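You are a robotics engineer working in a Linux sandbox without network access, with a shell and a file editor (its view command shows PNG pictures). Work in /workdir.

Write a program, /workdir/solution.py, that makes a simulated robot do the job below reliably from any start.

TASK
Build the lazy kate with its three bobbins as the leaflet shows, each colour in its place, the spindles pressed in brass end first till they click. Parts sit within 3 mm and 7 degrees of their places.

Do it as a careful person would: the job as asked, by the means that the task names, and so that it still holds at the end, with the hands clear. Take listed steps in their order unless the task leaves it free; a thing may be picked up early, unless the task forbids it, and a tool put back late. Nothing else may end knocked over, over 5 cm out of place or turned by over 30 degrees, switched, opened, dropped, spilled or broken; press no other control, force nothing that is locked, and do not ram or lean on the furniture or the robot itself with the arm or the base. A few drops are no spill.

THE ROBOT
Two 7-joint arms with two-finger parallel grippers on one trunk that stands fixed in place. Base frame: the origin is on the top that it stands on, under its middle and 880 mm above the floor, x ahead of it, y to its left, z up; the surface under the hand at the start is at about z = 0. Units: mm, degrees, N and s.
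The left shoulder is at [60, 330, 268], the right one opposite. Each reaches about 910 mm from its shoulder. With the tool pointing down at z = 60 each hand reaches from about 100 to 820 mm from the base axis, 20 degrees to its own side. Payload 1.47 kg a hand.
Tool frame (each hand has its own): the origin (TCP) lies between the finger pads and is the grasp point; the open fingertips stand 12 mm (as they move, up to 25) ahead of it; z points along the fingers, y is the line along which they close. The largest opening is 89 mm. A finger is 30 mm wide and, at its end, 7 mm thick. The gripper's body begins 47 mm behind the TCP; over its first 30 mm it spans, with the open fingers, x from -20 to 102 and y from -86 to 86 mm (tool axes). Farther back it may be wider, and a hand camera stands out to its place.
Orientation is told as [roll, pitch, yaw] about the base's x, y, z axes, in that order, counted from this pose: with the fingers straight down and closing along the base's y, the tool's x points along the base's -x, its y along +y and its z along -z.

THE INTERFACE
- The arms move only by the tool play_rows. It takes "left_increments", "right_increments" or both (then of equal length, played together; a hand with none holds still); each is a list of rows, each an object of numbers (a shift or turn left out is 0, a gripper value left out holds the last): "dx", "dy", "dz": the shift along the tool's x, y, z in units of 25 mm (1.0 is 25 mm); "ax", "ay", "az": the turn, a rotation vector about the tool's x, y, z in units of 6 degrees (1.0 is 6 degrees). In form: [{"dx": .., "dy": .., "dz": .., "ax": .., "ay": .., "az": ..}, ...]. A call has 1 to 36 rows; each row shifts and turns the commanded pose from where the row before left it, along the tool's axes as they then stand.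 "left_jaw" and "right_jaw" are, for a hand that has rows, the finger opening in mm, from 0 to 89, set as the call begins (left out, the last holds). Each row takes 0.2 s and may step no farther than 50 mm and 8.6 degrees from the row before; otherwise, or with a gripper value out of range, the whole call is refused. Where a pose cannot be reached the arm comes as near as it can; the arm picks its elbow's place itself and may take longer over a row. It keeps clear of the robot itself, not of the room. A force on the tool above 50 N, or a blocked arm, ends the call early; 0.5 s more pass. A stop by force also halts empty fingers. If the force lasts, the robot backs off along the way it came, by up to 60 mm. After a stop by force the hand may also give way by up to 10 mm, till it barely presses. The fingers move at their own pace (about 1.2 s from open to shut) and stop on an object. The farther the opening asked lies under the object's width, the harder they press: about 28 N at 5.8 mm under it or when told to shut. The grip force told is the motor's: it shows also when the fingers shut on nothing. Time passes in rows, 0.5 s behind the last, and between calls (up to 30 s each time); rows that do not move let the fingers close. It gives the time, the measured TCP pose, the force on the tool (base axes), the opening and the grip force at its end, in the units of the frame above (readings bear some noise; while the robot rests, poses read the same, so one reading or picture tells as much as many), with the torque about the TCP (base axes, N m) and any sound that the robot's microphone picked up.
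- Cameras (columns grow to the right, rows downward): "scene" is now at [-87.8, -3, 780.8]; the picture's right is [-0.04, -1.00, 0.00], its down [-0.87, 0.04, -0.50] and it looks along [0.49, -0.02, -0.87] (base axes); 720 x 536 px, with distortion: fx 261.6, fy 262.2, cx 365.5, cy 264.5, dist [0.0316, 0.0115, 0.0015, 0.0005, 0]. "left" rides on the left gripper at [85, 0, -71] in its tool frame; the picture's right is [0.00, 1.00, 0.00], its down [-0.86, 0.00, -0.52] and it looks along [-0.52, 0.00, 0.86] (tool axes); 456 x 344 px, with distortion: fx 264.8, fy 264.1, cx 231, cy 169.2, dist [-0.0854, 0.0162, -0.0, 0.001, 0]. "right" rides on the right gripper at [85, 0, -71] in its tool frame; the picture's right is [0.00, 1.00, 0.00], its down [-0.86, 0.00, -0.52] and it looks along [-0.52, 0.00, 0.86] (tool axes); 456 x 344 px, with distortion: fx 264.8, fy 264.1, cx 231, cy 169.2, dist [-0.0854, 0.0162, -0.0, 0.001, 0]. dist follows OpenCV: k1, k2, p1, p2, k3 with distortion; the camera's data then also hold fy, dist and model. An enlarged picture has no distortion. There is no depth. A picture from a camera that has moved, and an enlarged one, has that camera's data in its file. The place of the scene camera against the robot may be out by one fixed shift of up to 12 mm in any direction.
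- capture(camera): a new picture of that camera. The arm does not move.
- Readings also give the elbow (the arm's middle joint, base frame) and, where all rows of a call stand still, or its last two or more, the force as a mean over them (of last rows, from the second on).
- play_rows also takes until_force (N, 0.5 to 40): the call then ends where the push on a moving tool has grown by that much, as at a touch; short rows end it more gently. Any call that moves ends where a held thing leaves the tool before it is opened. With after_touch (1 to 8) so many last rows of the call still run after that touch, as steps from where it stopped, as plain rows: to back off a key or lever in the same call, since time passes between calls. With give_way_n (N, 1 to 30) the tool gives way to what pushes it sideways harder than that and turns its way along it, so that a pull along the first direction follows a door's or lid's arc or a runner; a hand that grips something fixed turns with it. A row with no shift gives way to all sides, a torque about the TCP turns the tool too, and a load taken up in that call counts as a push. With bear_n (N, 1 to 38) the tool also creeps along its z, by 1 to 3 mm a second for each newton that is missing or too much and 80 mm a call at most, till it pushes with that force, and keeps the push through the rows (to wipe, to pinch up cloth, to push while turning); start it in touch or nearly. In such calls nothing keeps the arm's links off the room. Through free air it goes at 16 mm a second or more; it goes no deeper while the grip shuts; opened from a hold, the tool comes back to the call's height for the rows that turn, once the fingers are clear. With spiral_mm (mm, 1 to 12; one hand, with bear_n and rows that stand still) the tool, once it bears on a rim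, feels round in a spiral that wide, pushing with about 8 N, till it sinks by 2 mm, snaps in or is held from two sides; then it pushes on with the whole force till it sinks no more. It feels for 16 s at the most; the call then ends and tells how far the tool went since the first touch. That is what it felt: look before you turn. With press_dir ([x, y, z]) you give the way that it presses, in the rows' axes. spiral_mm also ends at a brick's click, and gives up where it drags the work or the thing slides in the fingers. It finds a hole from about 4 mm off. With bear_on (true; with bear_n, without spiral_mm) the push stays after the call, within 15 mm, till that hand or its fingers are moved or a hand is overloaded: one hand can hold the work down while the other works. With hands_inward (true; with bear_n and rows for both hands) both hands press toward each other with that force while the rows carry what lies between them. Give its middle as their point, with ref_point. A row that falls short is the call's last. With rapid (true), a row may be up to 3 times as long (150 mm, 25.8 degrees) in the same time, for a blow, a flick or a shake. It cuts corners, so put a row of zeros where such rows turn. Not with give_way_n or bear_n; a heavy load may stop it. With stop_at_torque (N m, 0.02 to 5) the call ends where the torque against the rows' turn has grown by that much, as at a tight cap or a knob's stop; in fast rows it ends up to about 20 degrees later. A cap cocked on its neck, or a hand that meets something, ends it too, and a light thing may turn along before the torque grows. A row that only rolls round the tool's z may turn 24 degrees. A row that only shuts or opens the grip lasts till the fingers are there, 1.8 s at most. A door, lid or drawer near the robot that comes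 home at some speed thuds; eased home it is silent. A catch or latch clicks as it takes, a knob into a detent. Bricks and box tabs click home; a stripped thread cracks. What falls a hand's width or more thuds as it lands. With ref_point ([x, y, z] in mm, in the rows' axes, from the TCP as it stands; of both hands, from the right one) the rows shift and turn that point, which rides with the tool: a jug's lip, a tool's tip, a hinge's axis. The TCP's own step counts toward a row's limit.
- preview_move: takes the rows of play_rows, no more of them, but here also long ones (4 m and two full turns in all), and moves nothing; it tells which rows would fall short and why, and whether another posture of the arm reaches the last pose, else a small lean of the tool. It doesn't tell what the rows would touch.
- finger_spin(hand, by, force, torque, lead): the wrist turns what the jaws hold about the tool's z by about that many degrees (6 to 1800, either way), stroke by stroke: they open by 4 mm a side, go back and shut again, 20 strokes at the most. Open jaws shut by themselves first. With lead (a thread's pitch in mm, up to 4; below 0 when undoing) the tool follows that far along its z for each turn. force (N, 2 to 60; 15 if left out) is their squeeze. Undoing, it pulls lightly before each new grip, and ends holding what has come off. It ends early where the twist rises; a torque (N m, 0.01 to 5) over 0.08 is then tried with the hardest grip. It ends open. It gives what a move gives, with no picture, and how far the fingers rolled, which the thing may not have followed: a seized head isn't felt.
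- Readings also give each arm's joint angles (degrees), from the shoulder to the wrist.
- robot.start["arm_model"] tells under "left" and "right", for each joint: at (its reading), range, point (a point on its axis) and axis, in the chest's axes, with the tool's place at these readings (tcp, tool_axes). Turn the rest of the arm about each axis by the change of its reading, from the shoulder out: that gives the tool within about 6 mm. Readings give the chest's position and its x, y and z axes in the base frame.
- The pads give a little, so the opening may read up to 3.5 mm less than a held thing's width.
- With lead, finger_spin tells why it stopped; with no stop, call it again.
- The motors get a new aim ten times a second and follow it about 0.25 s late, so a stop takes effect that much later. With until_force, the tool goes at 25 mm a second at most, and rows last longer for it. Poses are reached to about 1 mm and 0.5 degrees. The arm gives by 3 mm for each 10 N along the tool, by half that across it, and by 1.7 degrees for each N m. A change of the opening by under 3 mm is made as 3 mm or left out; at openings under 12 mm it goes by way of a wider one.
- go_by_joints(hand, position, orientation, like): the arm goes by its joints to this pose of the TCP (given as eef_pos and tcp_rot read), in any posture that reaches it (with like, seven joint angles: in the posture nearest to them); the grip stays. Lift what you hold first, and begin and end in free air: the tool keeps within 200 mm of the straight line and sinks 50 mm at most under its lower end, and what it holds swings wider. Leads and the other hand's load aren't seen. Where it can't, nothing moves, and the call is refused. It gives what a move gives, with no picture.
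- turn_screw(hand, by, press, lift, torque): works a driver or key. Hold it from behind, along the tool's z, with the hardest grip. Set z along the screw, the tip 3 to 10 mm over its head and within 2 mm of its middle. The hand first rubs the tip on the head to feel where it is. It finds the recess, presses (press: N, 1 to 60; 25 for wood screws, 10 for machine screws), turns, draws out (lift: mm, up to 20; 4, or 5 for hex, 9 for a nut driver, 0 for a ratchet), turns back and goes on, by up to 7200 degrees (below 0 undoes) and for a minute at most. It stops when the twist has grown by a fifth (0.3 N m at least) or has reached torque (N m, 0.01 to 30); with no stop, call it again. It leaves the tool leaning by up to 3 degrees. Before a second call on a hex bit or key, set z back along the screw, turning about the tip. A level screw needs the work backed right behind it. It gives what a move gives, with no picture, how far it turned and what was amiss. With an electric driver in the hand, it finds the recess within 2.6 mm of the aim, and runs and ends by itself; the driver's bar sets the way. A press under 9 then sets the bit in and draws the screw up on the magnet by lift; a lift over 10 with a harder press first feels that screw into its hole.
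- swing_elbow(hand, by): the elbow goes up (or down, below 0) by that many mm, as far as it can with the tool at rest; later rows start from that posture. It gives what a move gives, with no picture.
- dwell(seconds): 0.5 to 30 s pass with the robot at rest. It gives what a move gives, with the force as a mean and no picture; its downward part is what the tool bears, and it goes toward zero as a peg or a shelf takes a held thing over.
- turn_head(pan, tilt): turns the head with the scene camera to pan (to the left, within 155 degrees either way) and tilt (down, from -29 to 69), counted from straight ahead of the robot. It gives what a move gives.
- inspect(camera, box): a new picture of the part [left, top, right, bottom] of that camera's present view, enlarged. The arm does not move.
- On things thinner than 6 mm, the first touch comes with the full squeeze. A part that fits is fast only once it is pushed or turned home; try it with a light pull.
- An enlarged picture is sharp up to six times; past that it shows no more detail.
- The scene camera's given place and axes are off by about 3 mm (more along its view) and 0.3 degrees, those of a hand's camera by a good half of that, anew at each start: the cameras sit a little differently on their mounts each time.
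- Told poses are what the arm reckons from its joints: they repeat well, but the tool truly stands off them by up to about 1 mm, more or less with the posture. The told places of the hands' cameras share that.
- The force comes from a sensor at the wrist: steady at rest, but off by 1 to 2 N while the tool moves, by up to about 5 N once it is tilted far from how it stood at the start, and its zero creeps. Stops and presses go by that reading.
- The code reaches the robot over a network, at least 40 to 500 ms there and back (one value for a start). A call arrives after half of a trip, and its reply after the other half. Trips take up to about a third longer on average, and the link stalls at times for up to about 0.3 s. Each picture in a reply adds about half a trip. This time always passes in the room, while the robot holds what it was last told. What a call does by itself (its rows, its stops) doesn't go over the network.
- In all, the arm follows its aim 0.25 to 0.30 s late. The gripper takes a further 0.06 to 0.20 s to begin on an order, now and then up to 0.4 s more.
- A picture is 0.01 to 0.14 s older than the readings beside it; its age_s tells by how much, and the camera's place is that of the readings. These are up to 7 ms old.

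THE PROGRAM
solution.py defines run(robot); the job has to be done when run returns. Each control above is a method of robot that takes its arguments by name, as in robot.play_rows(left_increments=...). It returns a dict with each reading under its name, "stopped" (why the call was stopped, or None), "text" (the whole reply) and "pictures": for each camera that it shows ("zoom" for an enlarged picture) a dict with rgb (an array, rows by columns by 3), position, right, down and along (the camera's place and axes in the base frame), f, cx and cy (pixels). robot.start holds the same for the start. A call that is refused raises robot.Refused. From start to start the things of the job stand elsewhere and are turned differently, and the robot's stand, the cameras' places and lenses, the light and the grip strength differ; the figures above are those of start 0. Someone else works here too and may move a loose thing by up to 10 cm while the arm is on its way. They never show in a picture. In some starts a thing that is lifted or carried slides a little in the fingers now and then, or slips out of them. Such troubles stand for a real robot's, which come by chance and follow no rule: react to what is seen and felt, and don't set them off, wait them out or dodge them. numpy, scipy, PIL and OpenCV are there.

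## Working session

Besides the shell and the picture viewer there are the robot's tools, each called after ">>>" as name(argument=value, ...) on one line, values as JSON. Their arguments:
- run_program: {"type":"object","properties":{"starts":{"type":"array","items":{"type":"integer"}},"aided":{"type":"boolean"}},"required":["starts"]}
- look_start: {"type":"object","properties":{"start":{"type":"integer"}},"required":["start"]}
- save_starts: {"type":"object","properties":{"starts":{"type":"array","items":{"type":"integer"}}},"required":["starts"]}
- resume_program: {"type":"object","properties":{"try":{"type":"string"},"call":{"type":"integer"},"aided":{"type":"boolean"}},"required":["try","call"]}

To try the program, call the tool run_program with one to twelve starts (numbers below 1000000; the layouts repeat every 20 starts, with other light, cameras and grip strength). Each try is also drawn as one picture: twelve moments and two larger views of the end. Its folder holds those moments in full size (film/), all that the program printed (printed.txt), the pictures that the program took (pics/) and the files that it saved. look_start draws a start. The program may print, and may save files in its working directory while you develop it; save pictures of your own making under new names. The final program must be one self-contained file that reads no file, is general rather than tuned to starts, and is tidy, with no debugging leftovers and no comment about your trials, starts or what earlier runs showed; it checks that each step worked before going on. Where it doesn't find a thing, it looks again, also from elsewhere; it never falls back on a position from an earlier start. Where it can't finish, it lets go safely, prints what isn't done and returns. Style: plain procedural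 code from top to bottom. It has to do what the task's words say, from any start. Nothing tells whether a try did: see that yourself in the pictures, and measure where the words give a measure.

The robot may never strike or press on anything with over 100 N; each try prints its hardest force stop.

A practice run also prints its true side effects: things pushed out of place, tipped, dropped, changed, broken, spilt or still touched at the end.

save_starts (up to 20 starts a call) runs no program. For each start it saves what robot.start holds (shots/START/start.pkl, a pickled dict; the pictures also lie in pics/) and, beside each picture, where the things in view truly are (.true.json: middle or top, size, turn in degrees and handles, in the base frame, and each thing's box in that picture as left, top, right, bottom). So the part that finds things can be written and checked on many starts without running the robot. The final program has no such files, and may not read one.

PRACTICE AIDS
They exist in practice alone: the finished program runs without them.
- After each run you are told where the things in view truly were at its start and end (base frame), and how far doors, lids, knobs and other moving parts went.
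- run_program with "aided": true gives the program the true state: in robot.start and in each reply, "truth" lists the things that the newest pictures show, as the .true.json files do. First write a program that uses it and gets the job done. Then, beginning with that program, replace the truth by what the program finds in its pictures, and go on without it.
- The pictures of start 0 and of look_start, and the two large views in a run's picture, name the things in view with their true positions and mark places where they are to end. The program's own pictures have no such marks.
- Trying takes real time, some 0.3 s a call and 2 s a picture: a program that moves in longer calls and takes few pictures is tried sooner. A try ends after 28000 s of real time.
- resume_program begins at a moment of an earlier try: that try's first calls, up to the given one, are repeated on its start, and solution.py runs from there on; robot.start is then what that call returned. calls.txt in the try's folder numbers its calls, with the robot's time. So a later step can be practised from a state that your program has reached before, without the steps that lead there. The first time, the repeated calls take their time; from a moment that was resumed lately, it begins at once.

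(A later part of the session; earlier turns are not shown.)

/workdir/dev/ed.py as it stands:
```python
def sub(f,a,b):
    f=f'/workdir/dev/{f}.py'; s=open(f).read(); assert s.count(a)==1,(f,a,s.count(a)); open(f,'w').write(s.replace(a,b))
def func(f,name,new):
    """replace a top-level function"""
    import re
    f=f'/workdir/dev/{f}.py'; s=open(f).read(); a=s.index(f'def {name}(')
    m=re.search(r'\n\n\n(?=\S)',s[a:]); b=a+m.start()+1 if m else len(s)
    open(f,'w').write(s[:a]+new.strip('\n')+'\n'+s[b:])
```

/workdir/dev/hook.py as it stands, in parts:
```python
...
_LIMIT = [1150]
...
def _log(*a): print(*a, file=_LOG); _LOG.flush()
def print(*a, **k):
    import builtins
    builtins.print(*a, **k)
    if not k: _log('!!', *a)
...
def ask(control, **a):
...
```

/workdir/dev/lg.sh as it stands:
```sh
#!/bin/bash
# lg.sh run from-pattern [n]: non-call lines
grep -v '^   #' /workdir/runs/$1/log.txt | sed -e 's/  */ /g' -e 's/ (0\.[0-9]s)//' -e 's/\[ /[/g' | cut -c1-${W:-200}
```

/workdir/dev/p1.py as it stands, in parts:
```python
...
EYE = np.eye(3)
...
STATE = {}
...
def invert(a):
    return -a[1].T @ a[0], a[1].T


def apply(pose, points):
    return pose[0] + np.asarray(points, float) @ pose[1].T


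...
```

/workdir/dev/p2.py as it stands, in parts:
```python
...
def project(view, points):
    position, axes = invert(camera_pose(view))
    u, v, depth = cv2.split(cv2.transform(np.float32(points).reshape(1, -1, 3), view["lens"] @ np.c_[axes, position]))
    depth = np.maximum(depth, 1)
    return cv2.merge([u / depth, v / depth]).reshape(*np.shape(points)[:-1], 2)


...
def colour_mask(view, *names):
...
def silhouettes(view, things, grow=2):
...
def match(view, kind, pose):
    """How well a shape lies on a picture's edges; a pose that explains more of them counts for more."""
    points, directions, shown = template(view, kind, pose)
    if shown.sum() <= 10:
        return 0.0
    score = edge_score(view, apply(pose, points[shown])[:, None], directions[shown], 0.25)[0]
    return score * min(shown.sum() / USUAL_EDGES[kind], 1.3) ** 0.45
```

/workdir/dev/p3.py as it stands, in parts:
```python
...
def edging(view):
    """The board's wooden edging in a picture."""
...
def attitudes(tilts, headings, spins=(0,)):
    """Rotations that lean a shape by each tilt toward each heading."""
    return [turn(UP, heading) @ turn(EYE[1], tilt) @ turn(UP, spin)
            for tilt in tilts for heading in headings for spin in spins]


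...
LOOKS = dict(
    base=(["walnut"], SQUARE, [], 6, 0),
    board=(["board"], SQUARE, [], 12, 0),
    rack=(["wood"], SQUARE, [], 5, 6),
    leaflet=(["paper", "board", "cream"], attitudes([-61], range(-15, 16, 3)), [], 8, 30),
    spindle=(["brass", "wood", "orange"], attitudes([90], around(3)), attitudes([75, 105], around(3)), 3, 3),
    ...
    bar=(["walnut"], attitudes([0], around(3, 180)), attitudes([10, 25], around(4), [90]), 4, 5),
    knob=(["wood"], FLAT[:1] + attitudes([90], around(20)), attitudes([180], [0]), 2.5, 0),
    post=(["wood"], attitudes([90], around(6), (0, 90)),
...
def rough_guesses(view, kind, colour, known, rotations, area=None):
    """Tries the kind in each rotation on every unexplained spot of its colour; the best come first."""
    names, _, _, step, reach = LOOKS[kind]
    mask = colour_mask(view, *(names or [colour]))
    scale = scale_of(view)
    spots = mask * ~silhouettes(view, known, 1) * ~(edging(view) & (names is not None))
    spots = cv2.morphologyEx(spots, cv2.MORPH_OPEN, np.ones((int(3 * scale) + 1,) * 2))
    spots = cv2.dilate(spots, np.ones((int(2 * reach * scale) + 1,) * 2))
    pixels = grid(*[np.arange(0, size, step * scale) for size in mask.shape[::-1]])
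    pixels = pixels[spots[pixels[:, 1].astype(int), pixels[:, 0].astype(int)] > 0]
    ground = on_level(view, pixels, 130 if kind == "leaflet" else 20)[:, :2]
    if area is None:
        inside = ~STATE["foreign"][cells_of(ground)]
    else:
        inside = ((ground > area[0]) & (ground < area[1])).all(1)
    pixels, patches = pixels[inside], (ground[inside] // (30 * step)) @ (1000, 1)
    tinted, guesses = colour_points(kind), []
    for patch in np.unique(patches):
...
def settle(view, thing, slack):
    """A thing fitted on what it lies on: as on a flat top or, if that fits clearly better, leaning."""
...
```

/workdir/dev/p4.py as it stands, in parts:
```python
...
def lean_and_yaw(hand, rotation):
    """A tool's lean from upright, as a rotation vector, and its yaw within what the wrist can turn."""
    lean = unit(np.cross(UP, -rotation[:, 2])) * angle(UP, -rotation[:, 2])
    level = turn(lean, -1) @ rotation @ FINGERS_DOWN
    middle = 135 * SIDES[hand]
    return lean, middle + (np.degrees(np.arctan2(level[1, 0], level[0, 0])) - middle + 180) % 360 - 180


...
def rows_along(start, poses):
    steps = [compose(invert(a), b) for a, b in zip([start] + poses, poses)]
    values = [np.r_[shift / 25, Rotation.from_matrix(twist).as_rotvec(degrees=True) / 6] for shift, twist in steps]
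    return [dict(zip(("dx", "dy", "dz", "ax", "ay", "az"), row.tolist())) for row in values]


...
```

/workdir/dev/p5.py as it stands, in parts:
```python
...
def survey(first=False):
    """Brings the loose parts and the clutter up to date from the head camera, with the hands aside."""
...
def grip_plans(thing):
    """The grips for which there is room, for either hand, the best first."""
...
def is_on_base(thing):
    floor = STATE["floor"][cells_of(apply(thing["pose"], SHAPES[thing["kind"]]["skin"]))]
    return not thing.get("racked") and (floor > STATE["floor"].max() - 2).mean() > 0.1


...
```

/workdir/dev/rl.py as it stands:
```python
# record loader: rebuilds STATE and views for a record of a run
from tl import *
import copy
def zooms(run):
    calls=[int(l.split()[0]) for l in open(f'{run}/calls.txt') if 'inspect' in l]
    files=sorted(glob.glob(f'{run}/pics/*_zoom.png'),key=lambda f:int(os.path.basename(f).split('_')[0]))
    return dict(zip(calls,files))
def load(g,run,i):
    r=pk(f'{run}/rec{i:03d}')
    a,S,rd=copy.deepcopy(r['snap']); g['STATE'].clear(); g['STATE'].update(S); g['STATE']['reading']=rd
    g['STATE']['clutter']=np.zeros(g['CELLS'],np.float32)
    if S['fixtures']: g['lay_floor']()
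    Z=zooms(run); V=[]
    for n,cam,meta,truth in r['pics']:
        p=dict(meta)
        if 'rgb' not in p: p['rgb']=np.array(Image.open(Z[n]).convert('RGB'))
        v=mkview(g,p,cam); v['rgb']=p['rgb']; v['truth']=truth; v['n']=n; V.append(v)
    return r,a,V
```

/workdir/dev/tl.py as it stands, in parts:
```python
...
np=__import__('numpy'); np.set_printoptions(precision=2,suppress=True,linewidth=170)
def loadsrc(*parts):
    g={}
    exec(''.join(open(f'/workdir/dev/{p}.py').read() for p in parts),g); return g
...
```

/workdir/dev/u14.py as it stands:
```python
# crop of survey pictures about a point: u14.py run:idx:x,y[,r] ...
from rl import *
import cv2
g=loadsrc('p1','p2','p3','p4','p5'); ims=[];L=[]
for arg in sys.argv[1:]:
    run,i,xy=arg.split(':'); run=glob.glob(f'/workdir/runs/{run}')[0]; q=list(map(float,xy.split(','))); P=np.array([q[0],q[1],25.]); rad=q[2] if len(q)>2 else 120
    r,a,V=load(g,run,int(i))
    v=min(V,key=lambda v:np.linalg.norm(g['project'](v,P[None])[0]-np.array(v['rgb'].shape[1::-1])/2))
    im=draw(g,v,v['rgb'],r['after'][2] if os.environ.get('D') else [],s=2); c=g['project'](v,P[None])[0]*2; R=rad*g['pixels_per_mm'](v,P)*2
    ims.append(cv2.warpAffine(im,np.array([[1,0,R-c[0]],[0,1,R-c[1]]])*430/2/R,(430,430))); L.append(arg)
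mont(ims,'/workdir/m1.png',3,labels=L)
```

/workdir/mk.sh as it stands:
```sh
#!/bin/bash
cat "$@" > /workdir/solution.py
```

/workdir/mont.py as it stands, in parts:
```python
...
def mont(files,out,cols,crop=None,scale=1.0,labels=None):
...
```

View /workdir/m1.png

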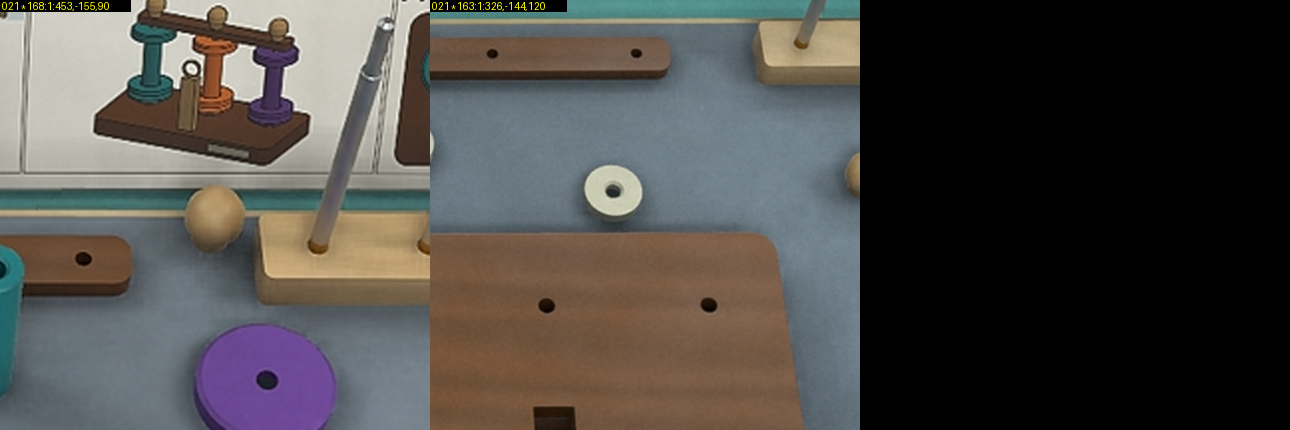

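```bash
cd /workdir/dev && python3 - <<'E'
from ed import *
sub('p3','attitudes([180], [0]), 2.5, 0),','attitudes([180], [0]), 2.5, 9),')
E
timeout 560 python3 u15.py '02*:1'
```

```text
140 1 12s [] pulley [353 262  34] t34/0 q0.54 e18
147 1 14s [] pad [474  61  12] t27/28 q0.51 e5; pulley [373 308  18] t22/21 q0.45 e5
150 1 12s [] disc [ 331 -479   15] t23/23 q0.50 e5; pulley [355 240  20] t180/0 q0.49 e3
155 1 13s [] 
161 1 13s [] 
162 1 12s [] 
163 1 12s [] pulley [358 184  31] t31/0 q0.55 e14
164 1 14s [] pulley [297 396  20] t0/0 q0.32 e2
165 1 12s [] disc [ 300 -406   18] t0/0 q0.61 e6; core [297 396  52] t0/0 q0.50 e5
166 1 13s [] 
168 1 13s [('knob', None)] 
169 1 15s [] pulley [351 360  20] t0/0 q0.44 e1
```

```bash
cd /workdir/dev && python3 - <<'E'
from rl import *
import cv2
g=loadsrc('p1','p2','p3','p4','p5'); globals().update(g)
run=glob.glob('/workdir/runs/021*168')[0]
r,a,V=load(g,run,1); v=V[1]
P=np.array([453,-155,25.5]); t=dict(kind='knob',colour=None,pose=(P,EYE))
print(settle(v,t,2), match(v,'knob',(P,EYE)))
m=colour_mask(v,'wood'); known=[STATE['fixtures'][n] for n in('leaflet','rack')]
s=silhouettes(v,known,1); e=edging(v)
c=project(v,P[None])[0].astype(int); sl=np.s_[c[1]-50:c[1]+50,c[0]-50:c[0]+50]
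ims=[v['rgb'][sl],np.uint8(np.dstack([m*255,s*255,e*255]))[sl]]
mont([cv2.resize(i,(400,400),interpolation=0) for i in ims],'/workdir/m1.png',2)
print([(round(s,2),p[0].round()) for s,p in rough_guesses(v,'knob',None,known,LOOKS['knob'][1])[:30]])
E
```

```text
{'kind': 'knob', 'colour': None, 'pose': (array([ 451.6 , -154.23,   25.5 ]), array([[1., 0., 0.],
       [0., 1., 0.],
       [0., 0., 1.]])), 'quality': np.float64(0.5628257963873651)} 0.4409216481585061
[(np.float64(0.63), array([390., 219.,  24.])), (np.float64(0.6), array([390., 221.,  24.])), (np.float64(0.59), array([390., 219.,  24.])), (np.float64(0.59), array([386., 218.,  26.])), (np.float64(0.59), array([390., 221.,  24.])), (np.float64(0.55), array([390., 221.,  24.])), (np.float64(0.51), array([390., 219.,  24.])), (np.float64(0.51), array([390., 219.,  24.])), (np.float64(0.5), array([387., 218.,  24.])), (np.float64(0.49), array([387., 218.,  24.])), (np.float64(0.46), array([390., 221.,  24.])), (np.float64(0.46), array([387., 218.,  24.])), (np.float64(0.44), array([387., 220.,  24.])), (np.float64(0.44), array([390., 223.,  24.])), (np.float64(0.44), array([387., 221.,  24.])), (np.float64(0.43), array([387., 220.,  24.])), (np.float64(0.42), array([390., 219.,  24.])), (np.float64(0.4), array([387., 218.,  24.])), (np.float64(0.38), array([387., 220.,  24.])), (np.float64(0.3), array([393., 224.,  24.])), (np.float64(0.27), array([393., 224.,  24.])), (np.float64(0.27), array([393., 224.,  24.])), (np.float64(0.27), array([392., 224.,  26.])), (np.float64(0.26), array([393., 224.,  24.])), (np.float64(0.24), array([393., 224.,  24.])), (np.float64(0.23), array([393., 224.,  24.])), (np.float64(0.2), array([393., 224.,  24.])), (np.float64(0.18), array([393., 224.,  24.])), (np.float64(0.18), array([393.,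 224.,  24.])), (np.float64(0.17), array([387., 225.,  24.]))]
```

View /workdir/m1.png

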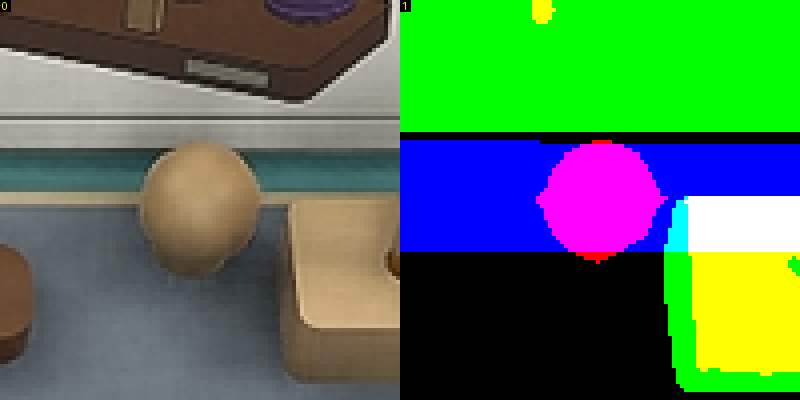

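```bash
cd /workdir/dev && python3 - <<'E'
from ed import *
sub('p3','attitudes([180], [0]), 2.5, 9),','attitudes([180], [0]), 2.5, 2),')
sub('p3','''    spots = mask * ~silhouettes(view, known, 1) * ~(edging(view) & (names is not None))
    spots = cv2.morphologyEx(spots, cv2.MORPH_OPEN, np.ones((int(3 * scale) + 1,) * 2))
    spots = cv2.dilate(spots, np.ones((int(2 * reach * scale) + 1,) * 2))
''','''    spots = mask * ~silhouettes(view, known, 1)
    thin, thick = (cv2.morphologyEx(spots, cv2.MORPH_OPEN, np.ones((int(size * scale) + 1,) * 2)) for size in (3, 13))
    spots = np.where(edging(view) & (names is not None), thick, thin)
    spots = cv2.dilate(spots, np.ones((int(2 * reach * scale) + 1,) * 2))
''')
E
timeout 560 python3 u15.py '02*:1'; python3 u14.py '020*140:1:353,262,60' '021*163:1:358,184,60' '020*150:1:355,240,60' '021*164:1:297,396,60'
```

```text
140 1 14s [] pulley [353 262  34] t34/0 q0.54 e18
147 1 12s [] pad [474  61  12] t27/28 q0.51 e5; pulley [373 308  18] t22/21 q0.45 e5
150 1 14s [] disc [ 331 -479   15] t23/23 q0.50 e5; pulley [355 240  20] t180/0 q0.49 e3
155 1 14s [] 
161 1 16s [] 
162 1 13s [] 
163 1 15s [] pulley [358 184  31] t31/0 q0.55 e14
164 1 15s [] pulley [297 396  20] t0/0 q0.32 e2
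165 1 14s [] disc [ 300 -406   18] t0/0 q0.61 e6; core [297 396  52] t0/0 q0.50 e5
166 1 15s [] 
168 1 14s [] 
169 1 15s [] pulley [351 360  20] t0/0 q0.44 e1
```

View /workdir/m1.png

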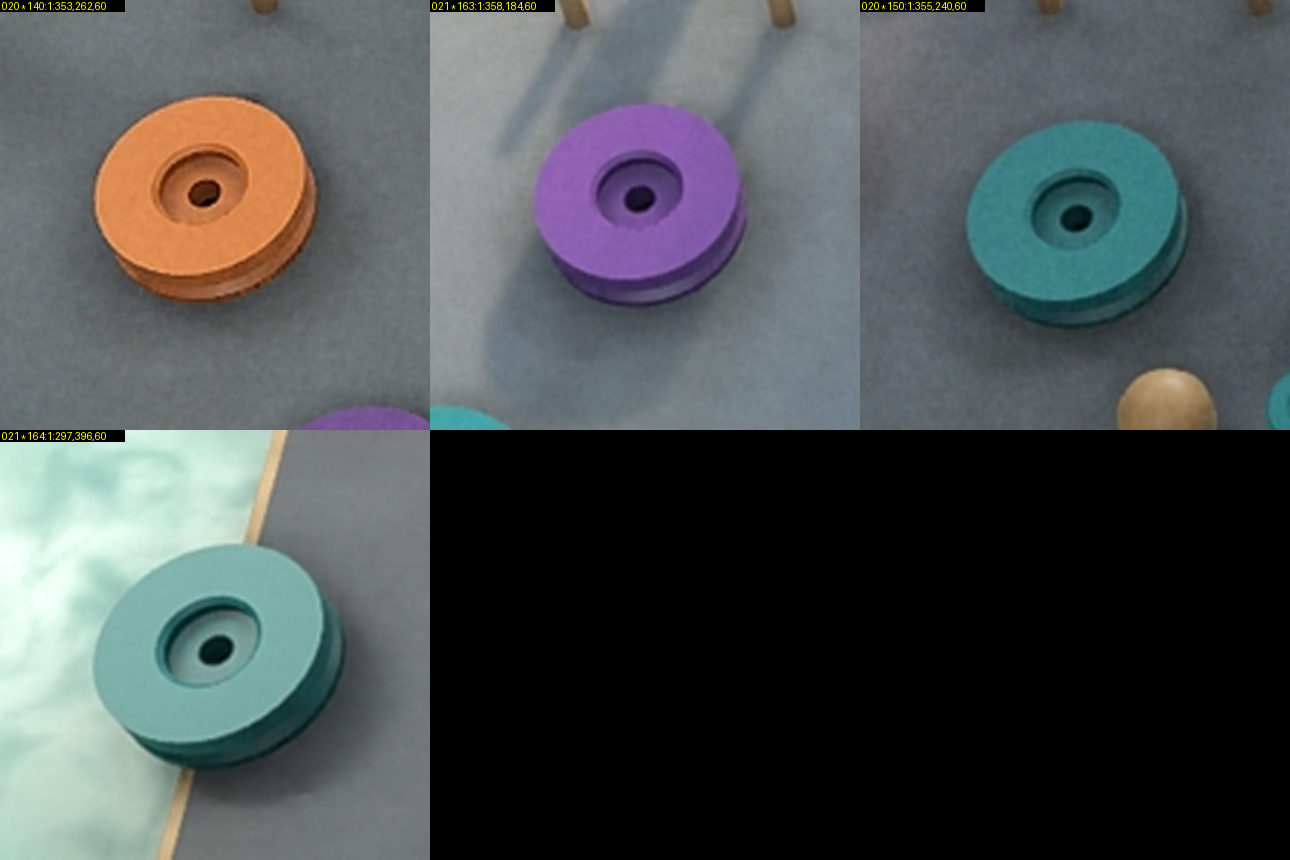

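```bash
cd /workdir/dev && for s in 161 162 163 164 165; do echo == $s; W=170 ./lg.sh 021_start$s | grep -E '^survey|DROP' | head -5; done
```

```text
== 161
survey[1] #24 (17.1s): missing [] odd 
DROP spindle [337.3 -190.2 212.8]
survey[12] #91 (13.7s): missing [('spindle', None)] odd 
survey[14] #118 (16.3s): missing [('spindle', None)] odd 
survey[16] #140 (16.5s): missing [('spindle', None)] odd 
== 162
survey[1] #24 (12.3s): missing [] odd knob [361.7 387.9 24.1] tilt 90.0 q=0.45 | err [1.7 -2.1 -1.9] true tilt 0
DROP spindle [349.7 -137.4 214.3]
survey[9] #73 (8.4s): missing [] odd knob [361.7 387.9 24.1] tilt 90.0 q=0.45 | err [1.7 -2.1 -1.9] true tilt 0; spindle [402.7 -247.1 32. ] tilt 90.0 q=0.33
survey[12] #99 (4.1s): missing [] odd knob [361.7 387.9 24.1] tilt 90.0 q=0.45 | err [1.7 -2.1 -1.9] true tilt 0; spindle [356.5 -190.3 16. ] tilt 90.0 q=0.45
survey[27] #190 (1.9s): missing [] odd knob [361.7 387.9 24.1] tilt 90.0 q=0.45 | err [1.7 -2.1 -1.9] true tilt 0
== 163
survey[1] #25 (14.7s): missing [] odd core orange [526. 24.4 10.9] tilt 90.0 q=0.65 | err [-1. 0.4 0.9] true tilt 90; pulley purple [358. 184.3 31.2] tilt 30.6 q=0.55 | e
DROP spindle [275.5 -14.3 214.2]
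survey[4] #45 (12.7s): missing [('spindle', None)] odd core orange [526. 24.4 10.9] tilt 90.0 q=0.65 | err [-1. 0.4 0.9] true tilt 90; pulley purple [358. 184.3 31.2] til
survey[13] #106 (13.1s): missing [] odd core orange [526. 24.4 10.9] tilt 90.0 q=0.65 | err [-1. 0.4 0.9] true tilt 90; pulley purple [358. 184.3 31.2] tilt 30.6 q=0.55 |
survey[18] #127: missing [] odd core orange [526. 24.4 10.9] tilt 90.0 q=0.65 | err [-1. 0.4 0.9] true tilt 90; pulley purple [358. 184.3 31.2] tilt 30.6 q=0.55 | err [-7
== 164
survey[1] #24 (15.6s): missing [] odd pulley teal [296.7 396.5 20. ] tilt 0.0 q=0.33 | err [-1.3 -1.5 0. ] true tilt 0
DROP spindle [264.7 -35.3 222.2]
survey[8] #68 (4.0s): missing [] odd pulley teal [296.7 396.5 20. ] tilt 0.0 q=0.33 | err [-1.3 -1.5 0. ] true tilt 0; spindle [230.3 33.3 42. ] tilt 90.0 q=0.52
survey[21] #143 (14.5s): missing [('spindle', None)] odd pulley teal [296.7 396.5 20. ] tilt 0.0 q=0.33 | err [-1.3 -1.5 0. ] true tilt 0; core orange [387.8 -64.3 22.9] 
survey[23] #159 (15.3s): missing [('spindle', None)] odd pulley teal [296.7 396.5 20. ] tilt 0.0 q=0.33 | err [-1.3 -1.5 0. ] true tilt 0; core orange [387.8 -64.3 22.9] 
== 165
survey[1] #25 (16.0s): missing [] odd 
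DROP spindle [425. -180.3 213.8]
survey[4] #45 (9.7s): missing [] odd spindle [354.9 -129.4 16. ] tilt 90.0 q=0.33
survey[12] #96 (4.7s): missing [] odd spindle [226.9 34.6 42. ] tilt 90.0 q=0.47
survey[29] #181 (10.6s): missing [] odd spindle [226.9 34.6 42. ] tilt 90.0 q=0.47; spindle [368.2 -498. 4. ] tilt 90.0 q=0.35
```

```bash
cd /workdir/dev && W=130 ./lg.sh 021_start163 | grep -E '^survey|DROP|!!' | tail -14; cat > u16.py <<'E'
# offline grip plans after a survey: u16.py run:idx:kind
from rl import *
g=loadsrc('p1','p2','p3','p4','p5'); globals().update(g); g['park']=lambda h:None
for arg in sys.argv[1:]:
    pat,i,kind=arg.split(':'); run=glob.glob(f'/workdir/runs/{pat}')[0]
    r,a,V=load(g,run,int(i)); it=iter(V); g['look']=lambda *x:next(it)
    STATE['loose']=[t for t in STATE['loose'] if t['kind']!=kind or t.get('racked')]
    survey()
    for t in STATE['loose']:
        if t['kind']==kind and not t.get('racked'):
            t0=time.time(); P=grip_plans(t)
            print(run[-3:],kind,t['pose'][0].round(),t['pose'][1][:,2].round(2),f"q{t['quality']:.2f} base={is_on_base(t)} {len(P)} plans {time.time()-t0:.1f}s")
            for p in P[:2]: print('    ',p['hand'],p['pose'][0].round(),lean_and_yaw(p['hand'],p['pose'][1])[0].round(),round(lean_and_yaw(p['hand'],p['pose'][1])[1]),'cost',round(p['cost']),'aside',p['aside'],'at',apply(invert(p['part']),p['pose'][0]).round())
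E
python3 u16.py '021*161:12:spindle' '021*162:9:spindle' '021*163:4:spindle' '021*164:8:spindle' '021*165:12:spindle' '021*165:29:spindle'
```

```text
survey[103] #552: missing [] odd knob [327. -144. 24.1] tilt 90.0 q=0.63 | err [1. 0. 1.1] true tilt 89
!! there was no room to grip the knob
survey[104] #555: missing [] odd knob [327. -144. 24.1] tilt 90.0 q=0.63 | err [1. 0. 1.1] true tilt 89
!! there was no room to grip the knob
survey[105] #558: missing [] odd knob [327. -144. 24.1] tilt 90.0 q=0.63 | err [1. 0. 1.1] true tilt 89
!! there was no room to grip the knob
survey[106] #561: missing [] odd knob [327. -144. 24.1] tilt 90.0 q=0.63 | err [1. 0. 1.1] true tilt 89
!! there was no room to grip the knob
survey[107] #564: missing [] odd knob [327. -144. 24.1] tilt 90.0 q=0.63 | err [1. 0. 1.1] true tilt 89
!! there was no room to grip the knob
survey[108] #567: missing [] odd knob [327. -144. 24.1] tilt 90.0 q=0.63 | err [1. 0. 1.1] true tilt 89
!! there was no room to grip the knob
survey[109] #570: missing [] odd knob [327. -144. 24.1] tilt 90.0 q=0.63 | err [1. 0. 1.1] true tilt 89
!! Not built in: knob, post
161 spindle [373. -75.  16.] [-0.71  0.71  0.  ] q0.34 base=False 4 plans 0.2s
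     right [383. -85.  38.] [ 0. -0.  0.] -225 cost 17 aside False at [-22.   0. -14.]
     left [383. -85.  38.] [ 0. -0.  0.] 135 cost 18 aside False at [-22.   0. -14.]
162 spindle [ 403. -247.   32.] [ 0.76 -0.65  0.  ] q0.33 base=False 114 plans 0.2s
     right [ 383. -230.   54.] [-0.  0.  0.] -40 cost 12 aside False at [-22.   0. -26.]
     right [ 380. -228.   52.] [-6. -8.  0.] -40 cost 15 aside False at [-20.   0. -29.]
163 spindle [255.  77.  16.] [-0.88  0.48  0.  ] q0.31 base=False 4 plans 0.2s
     left [267.  70.  38.] [ 0. -0.  0.] 151 cost 31 aside False at [-22.   0. -14.]
     right [267.  70.  38.] [ 0. -0.  0.] -209 cost 38 aside False at [-22.   0. -14.]
164 spindle [230.  33.  42.] [-0.44  0.9   0.  ] q0.52 base=True 4 plans 0.2s
     left [247.  -1.  64.] [ 0. -0.  0.] 116 cost 17 aside False at [-22.  -0. -38.]
     right [247.  -1.  64.] [ 0. -0.  0.] -244 cost 23 aside False at [-22.  -0. -38.]
165 spindle [227.  35.  42.] [-0.5   0.87  0.  ] q0.47 base=True 4 plans 0.2s
     left [252.  -9.  64.] [ 0. -0.  0.] 120 cost 20 aside False at [-22.   0. -50.]
     right [252.  -9.  64.] [ 0. -0.  0.] -240 cost 25 aside False at [-22.   0. -50.]
165 spindle [227.  34.  42.] [-0.5   0.87  0.  ] q0.48 base=True 4 plans 0.2s
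     left [252.  -9.  64.] [ 0. -0.  0.] 120 cost 20 aside False at [-22.   0. -50.]
     right [252.  -9.  64.] [ 0. -0.  0.] -240 cost 25 aside False at [-22.   0. -50.]
165 spindle [ 368. -498.    4.] [-0.33 -0.94  0.  ] q0.35 base=False 4 plans 0.2s
     right [ 365. -507.   26.] [ 0.  0. -0.] -109 cost 86 aside True at [-22.  -0.  10.]
     left [ 365. -507.   26.] [ 0.  0. -0.] 251 cost 123 aside True at [-22.  -0.  10.]
```

```bash
cd /workdir/dev && python3 u16.py '021*163:109:knob'; python3 u14.py '021*163:109:300,-120,140' '021*161:12:373,-75,110' '021*162:9:403,-247,110'  '021*163:4:255,77,110' '021*164:8:230,33,110' '021*165:29:368,-498,110'
```

```text
(no output)
```

View /workdir/m1.png

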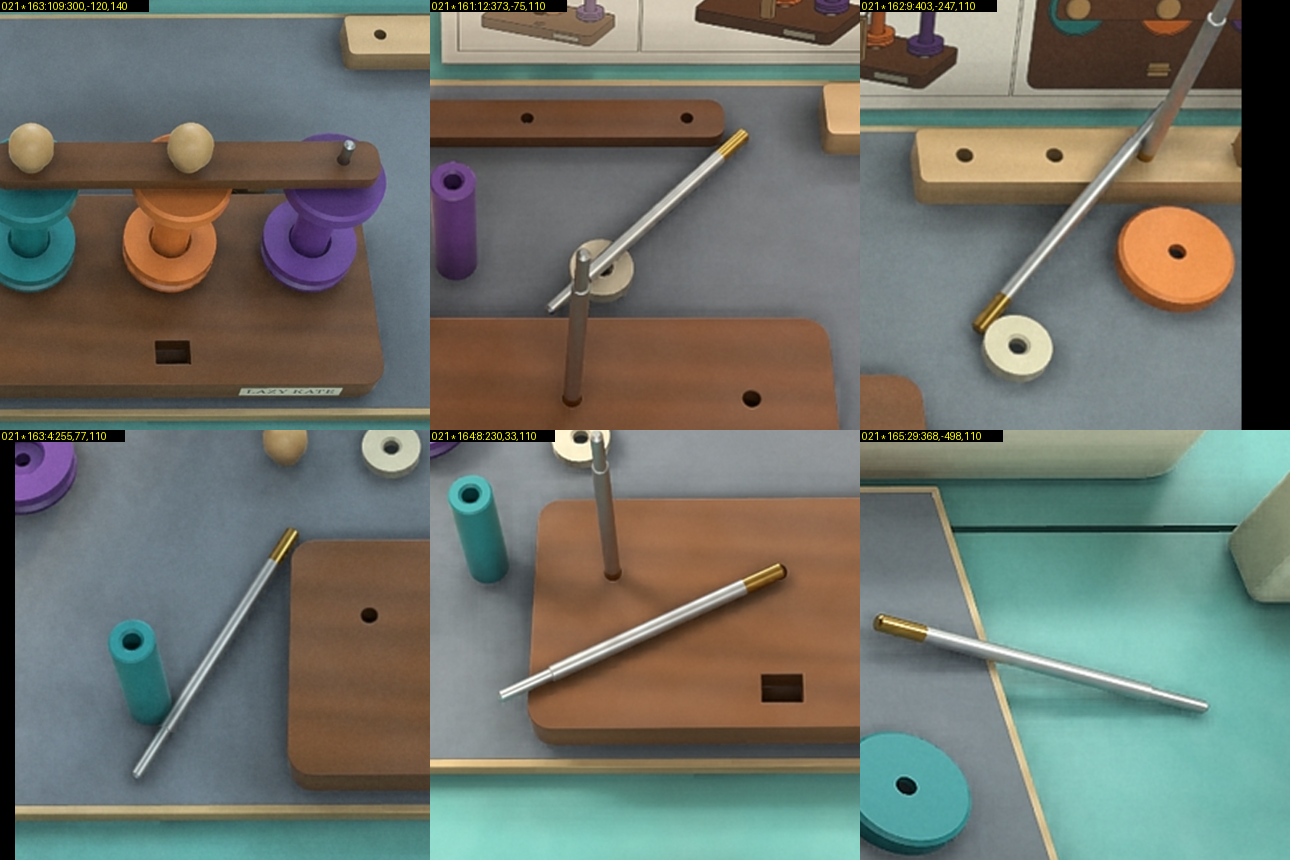

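```bash
cd /workdir/dev && python3 - <<'E'
from rl import *
g=loadsrc('p1','p2','p3','p4','p5'); globals().update(g); g['park']=lambda h:None
run=glob.glob('/workdir/runs/021*163')[0]
r,a,V=load(g,run,109)
for t in STATE['loose']:
    if t['kind']=='knob':
        t0=time.time(); P=grip_plans(t); print(t['pose'][0],t['pose'][1][:,2],len(P),time.time()-t0)
        for p in P[:6]: print('    ',p['hand'],p['pose'][0].round(),lean_and_yaw(p['hand'],p['pose'][1])[0].round(),round(lean_and_yaw(p['hand'],p['pose'][1])[1]),'cost',round(p['cost']),'aside',p['aside'],'at',apply(invert(p['part']),p['pose'][0]).round())
E
cat > drop3.py <<'E'


# ---- development: every spindle is dropped once; the run ends after the spindles
import os as _os
_RNG = np.random.default_rng(int.from_bytes(_os.urandom(4), 'little'))
_DROPS = {0, 1, 2}; _LIMIT[0] = 750
_follow = follow
def follow(hand, poses, opening=None, **o):
    held, n = STATE['held'][hand], len(STATE['built'])
    if held and n in _DROPS and not o and len(poses) > 8 and np.linalg.norm((poses[-1][0] - poses[0][0])[:2]) > 40:
        _DROPS.discard(n); k = int(_RNG.integers(1, len(poses) - 4))
        _follow(hand, poses[:k])
        ask('play_rows', **{f'{hand}_increments': rows_along(STATE['aim'][hand], poses[k:k + 3]), f'{hand}_jaw': held['width'] + 14}); STATE['aim'][hand] = poses[k + 2]
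        _log('DROP', held['kind'], poses[k][0])
        return _follow(hand, [poses[k + 2]] * 4, max(held['width'] - 8, 0))
    return _follow(hand, poses, opening, **o)
_b2 = build_in
def build_in(job):
    return job['kind'] == 'spindle' and _b2(job)
E
cd .. && ./mk.sh dev/p[1-5].py dev/hook.py dev/drop3.py && python3 -c "import solution"; rm -f log.txt
```

```text
[ 327.02 -143.98   24.1 ] [-0.09 -1.    0.  ] 6 0.2832787036895752
     right [ 337. -142.   40.] [-2. 10.  0.] -170 cost 91 aside True at [10.  2. 16.]
     right [ 337. -144.   40.] [ 0. 10. -0.] -180 cost 92 aside True at [10.  0. 16.]
     right [ 337. -146.   40.] [ 2. 10. -0.] -190 cost 92 aside True at [10. -2. 16.]
     left [ 337. -146.   40.] [ 2. 10. -0.] 170 cost 100 aside True at [10. -2. 16.]
     left [ 337. -144.   40.] [ 0. 10. -0.] 180 cost 100 aside True at [10.  0. 16.]
     left [ 337. -142.   40.] [-2. 10.  0.] 190 cost 101 aside True at [10.  2. 16.]
```

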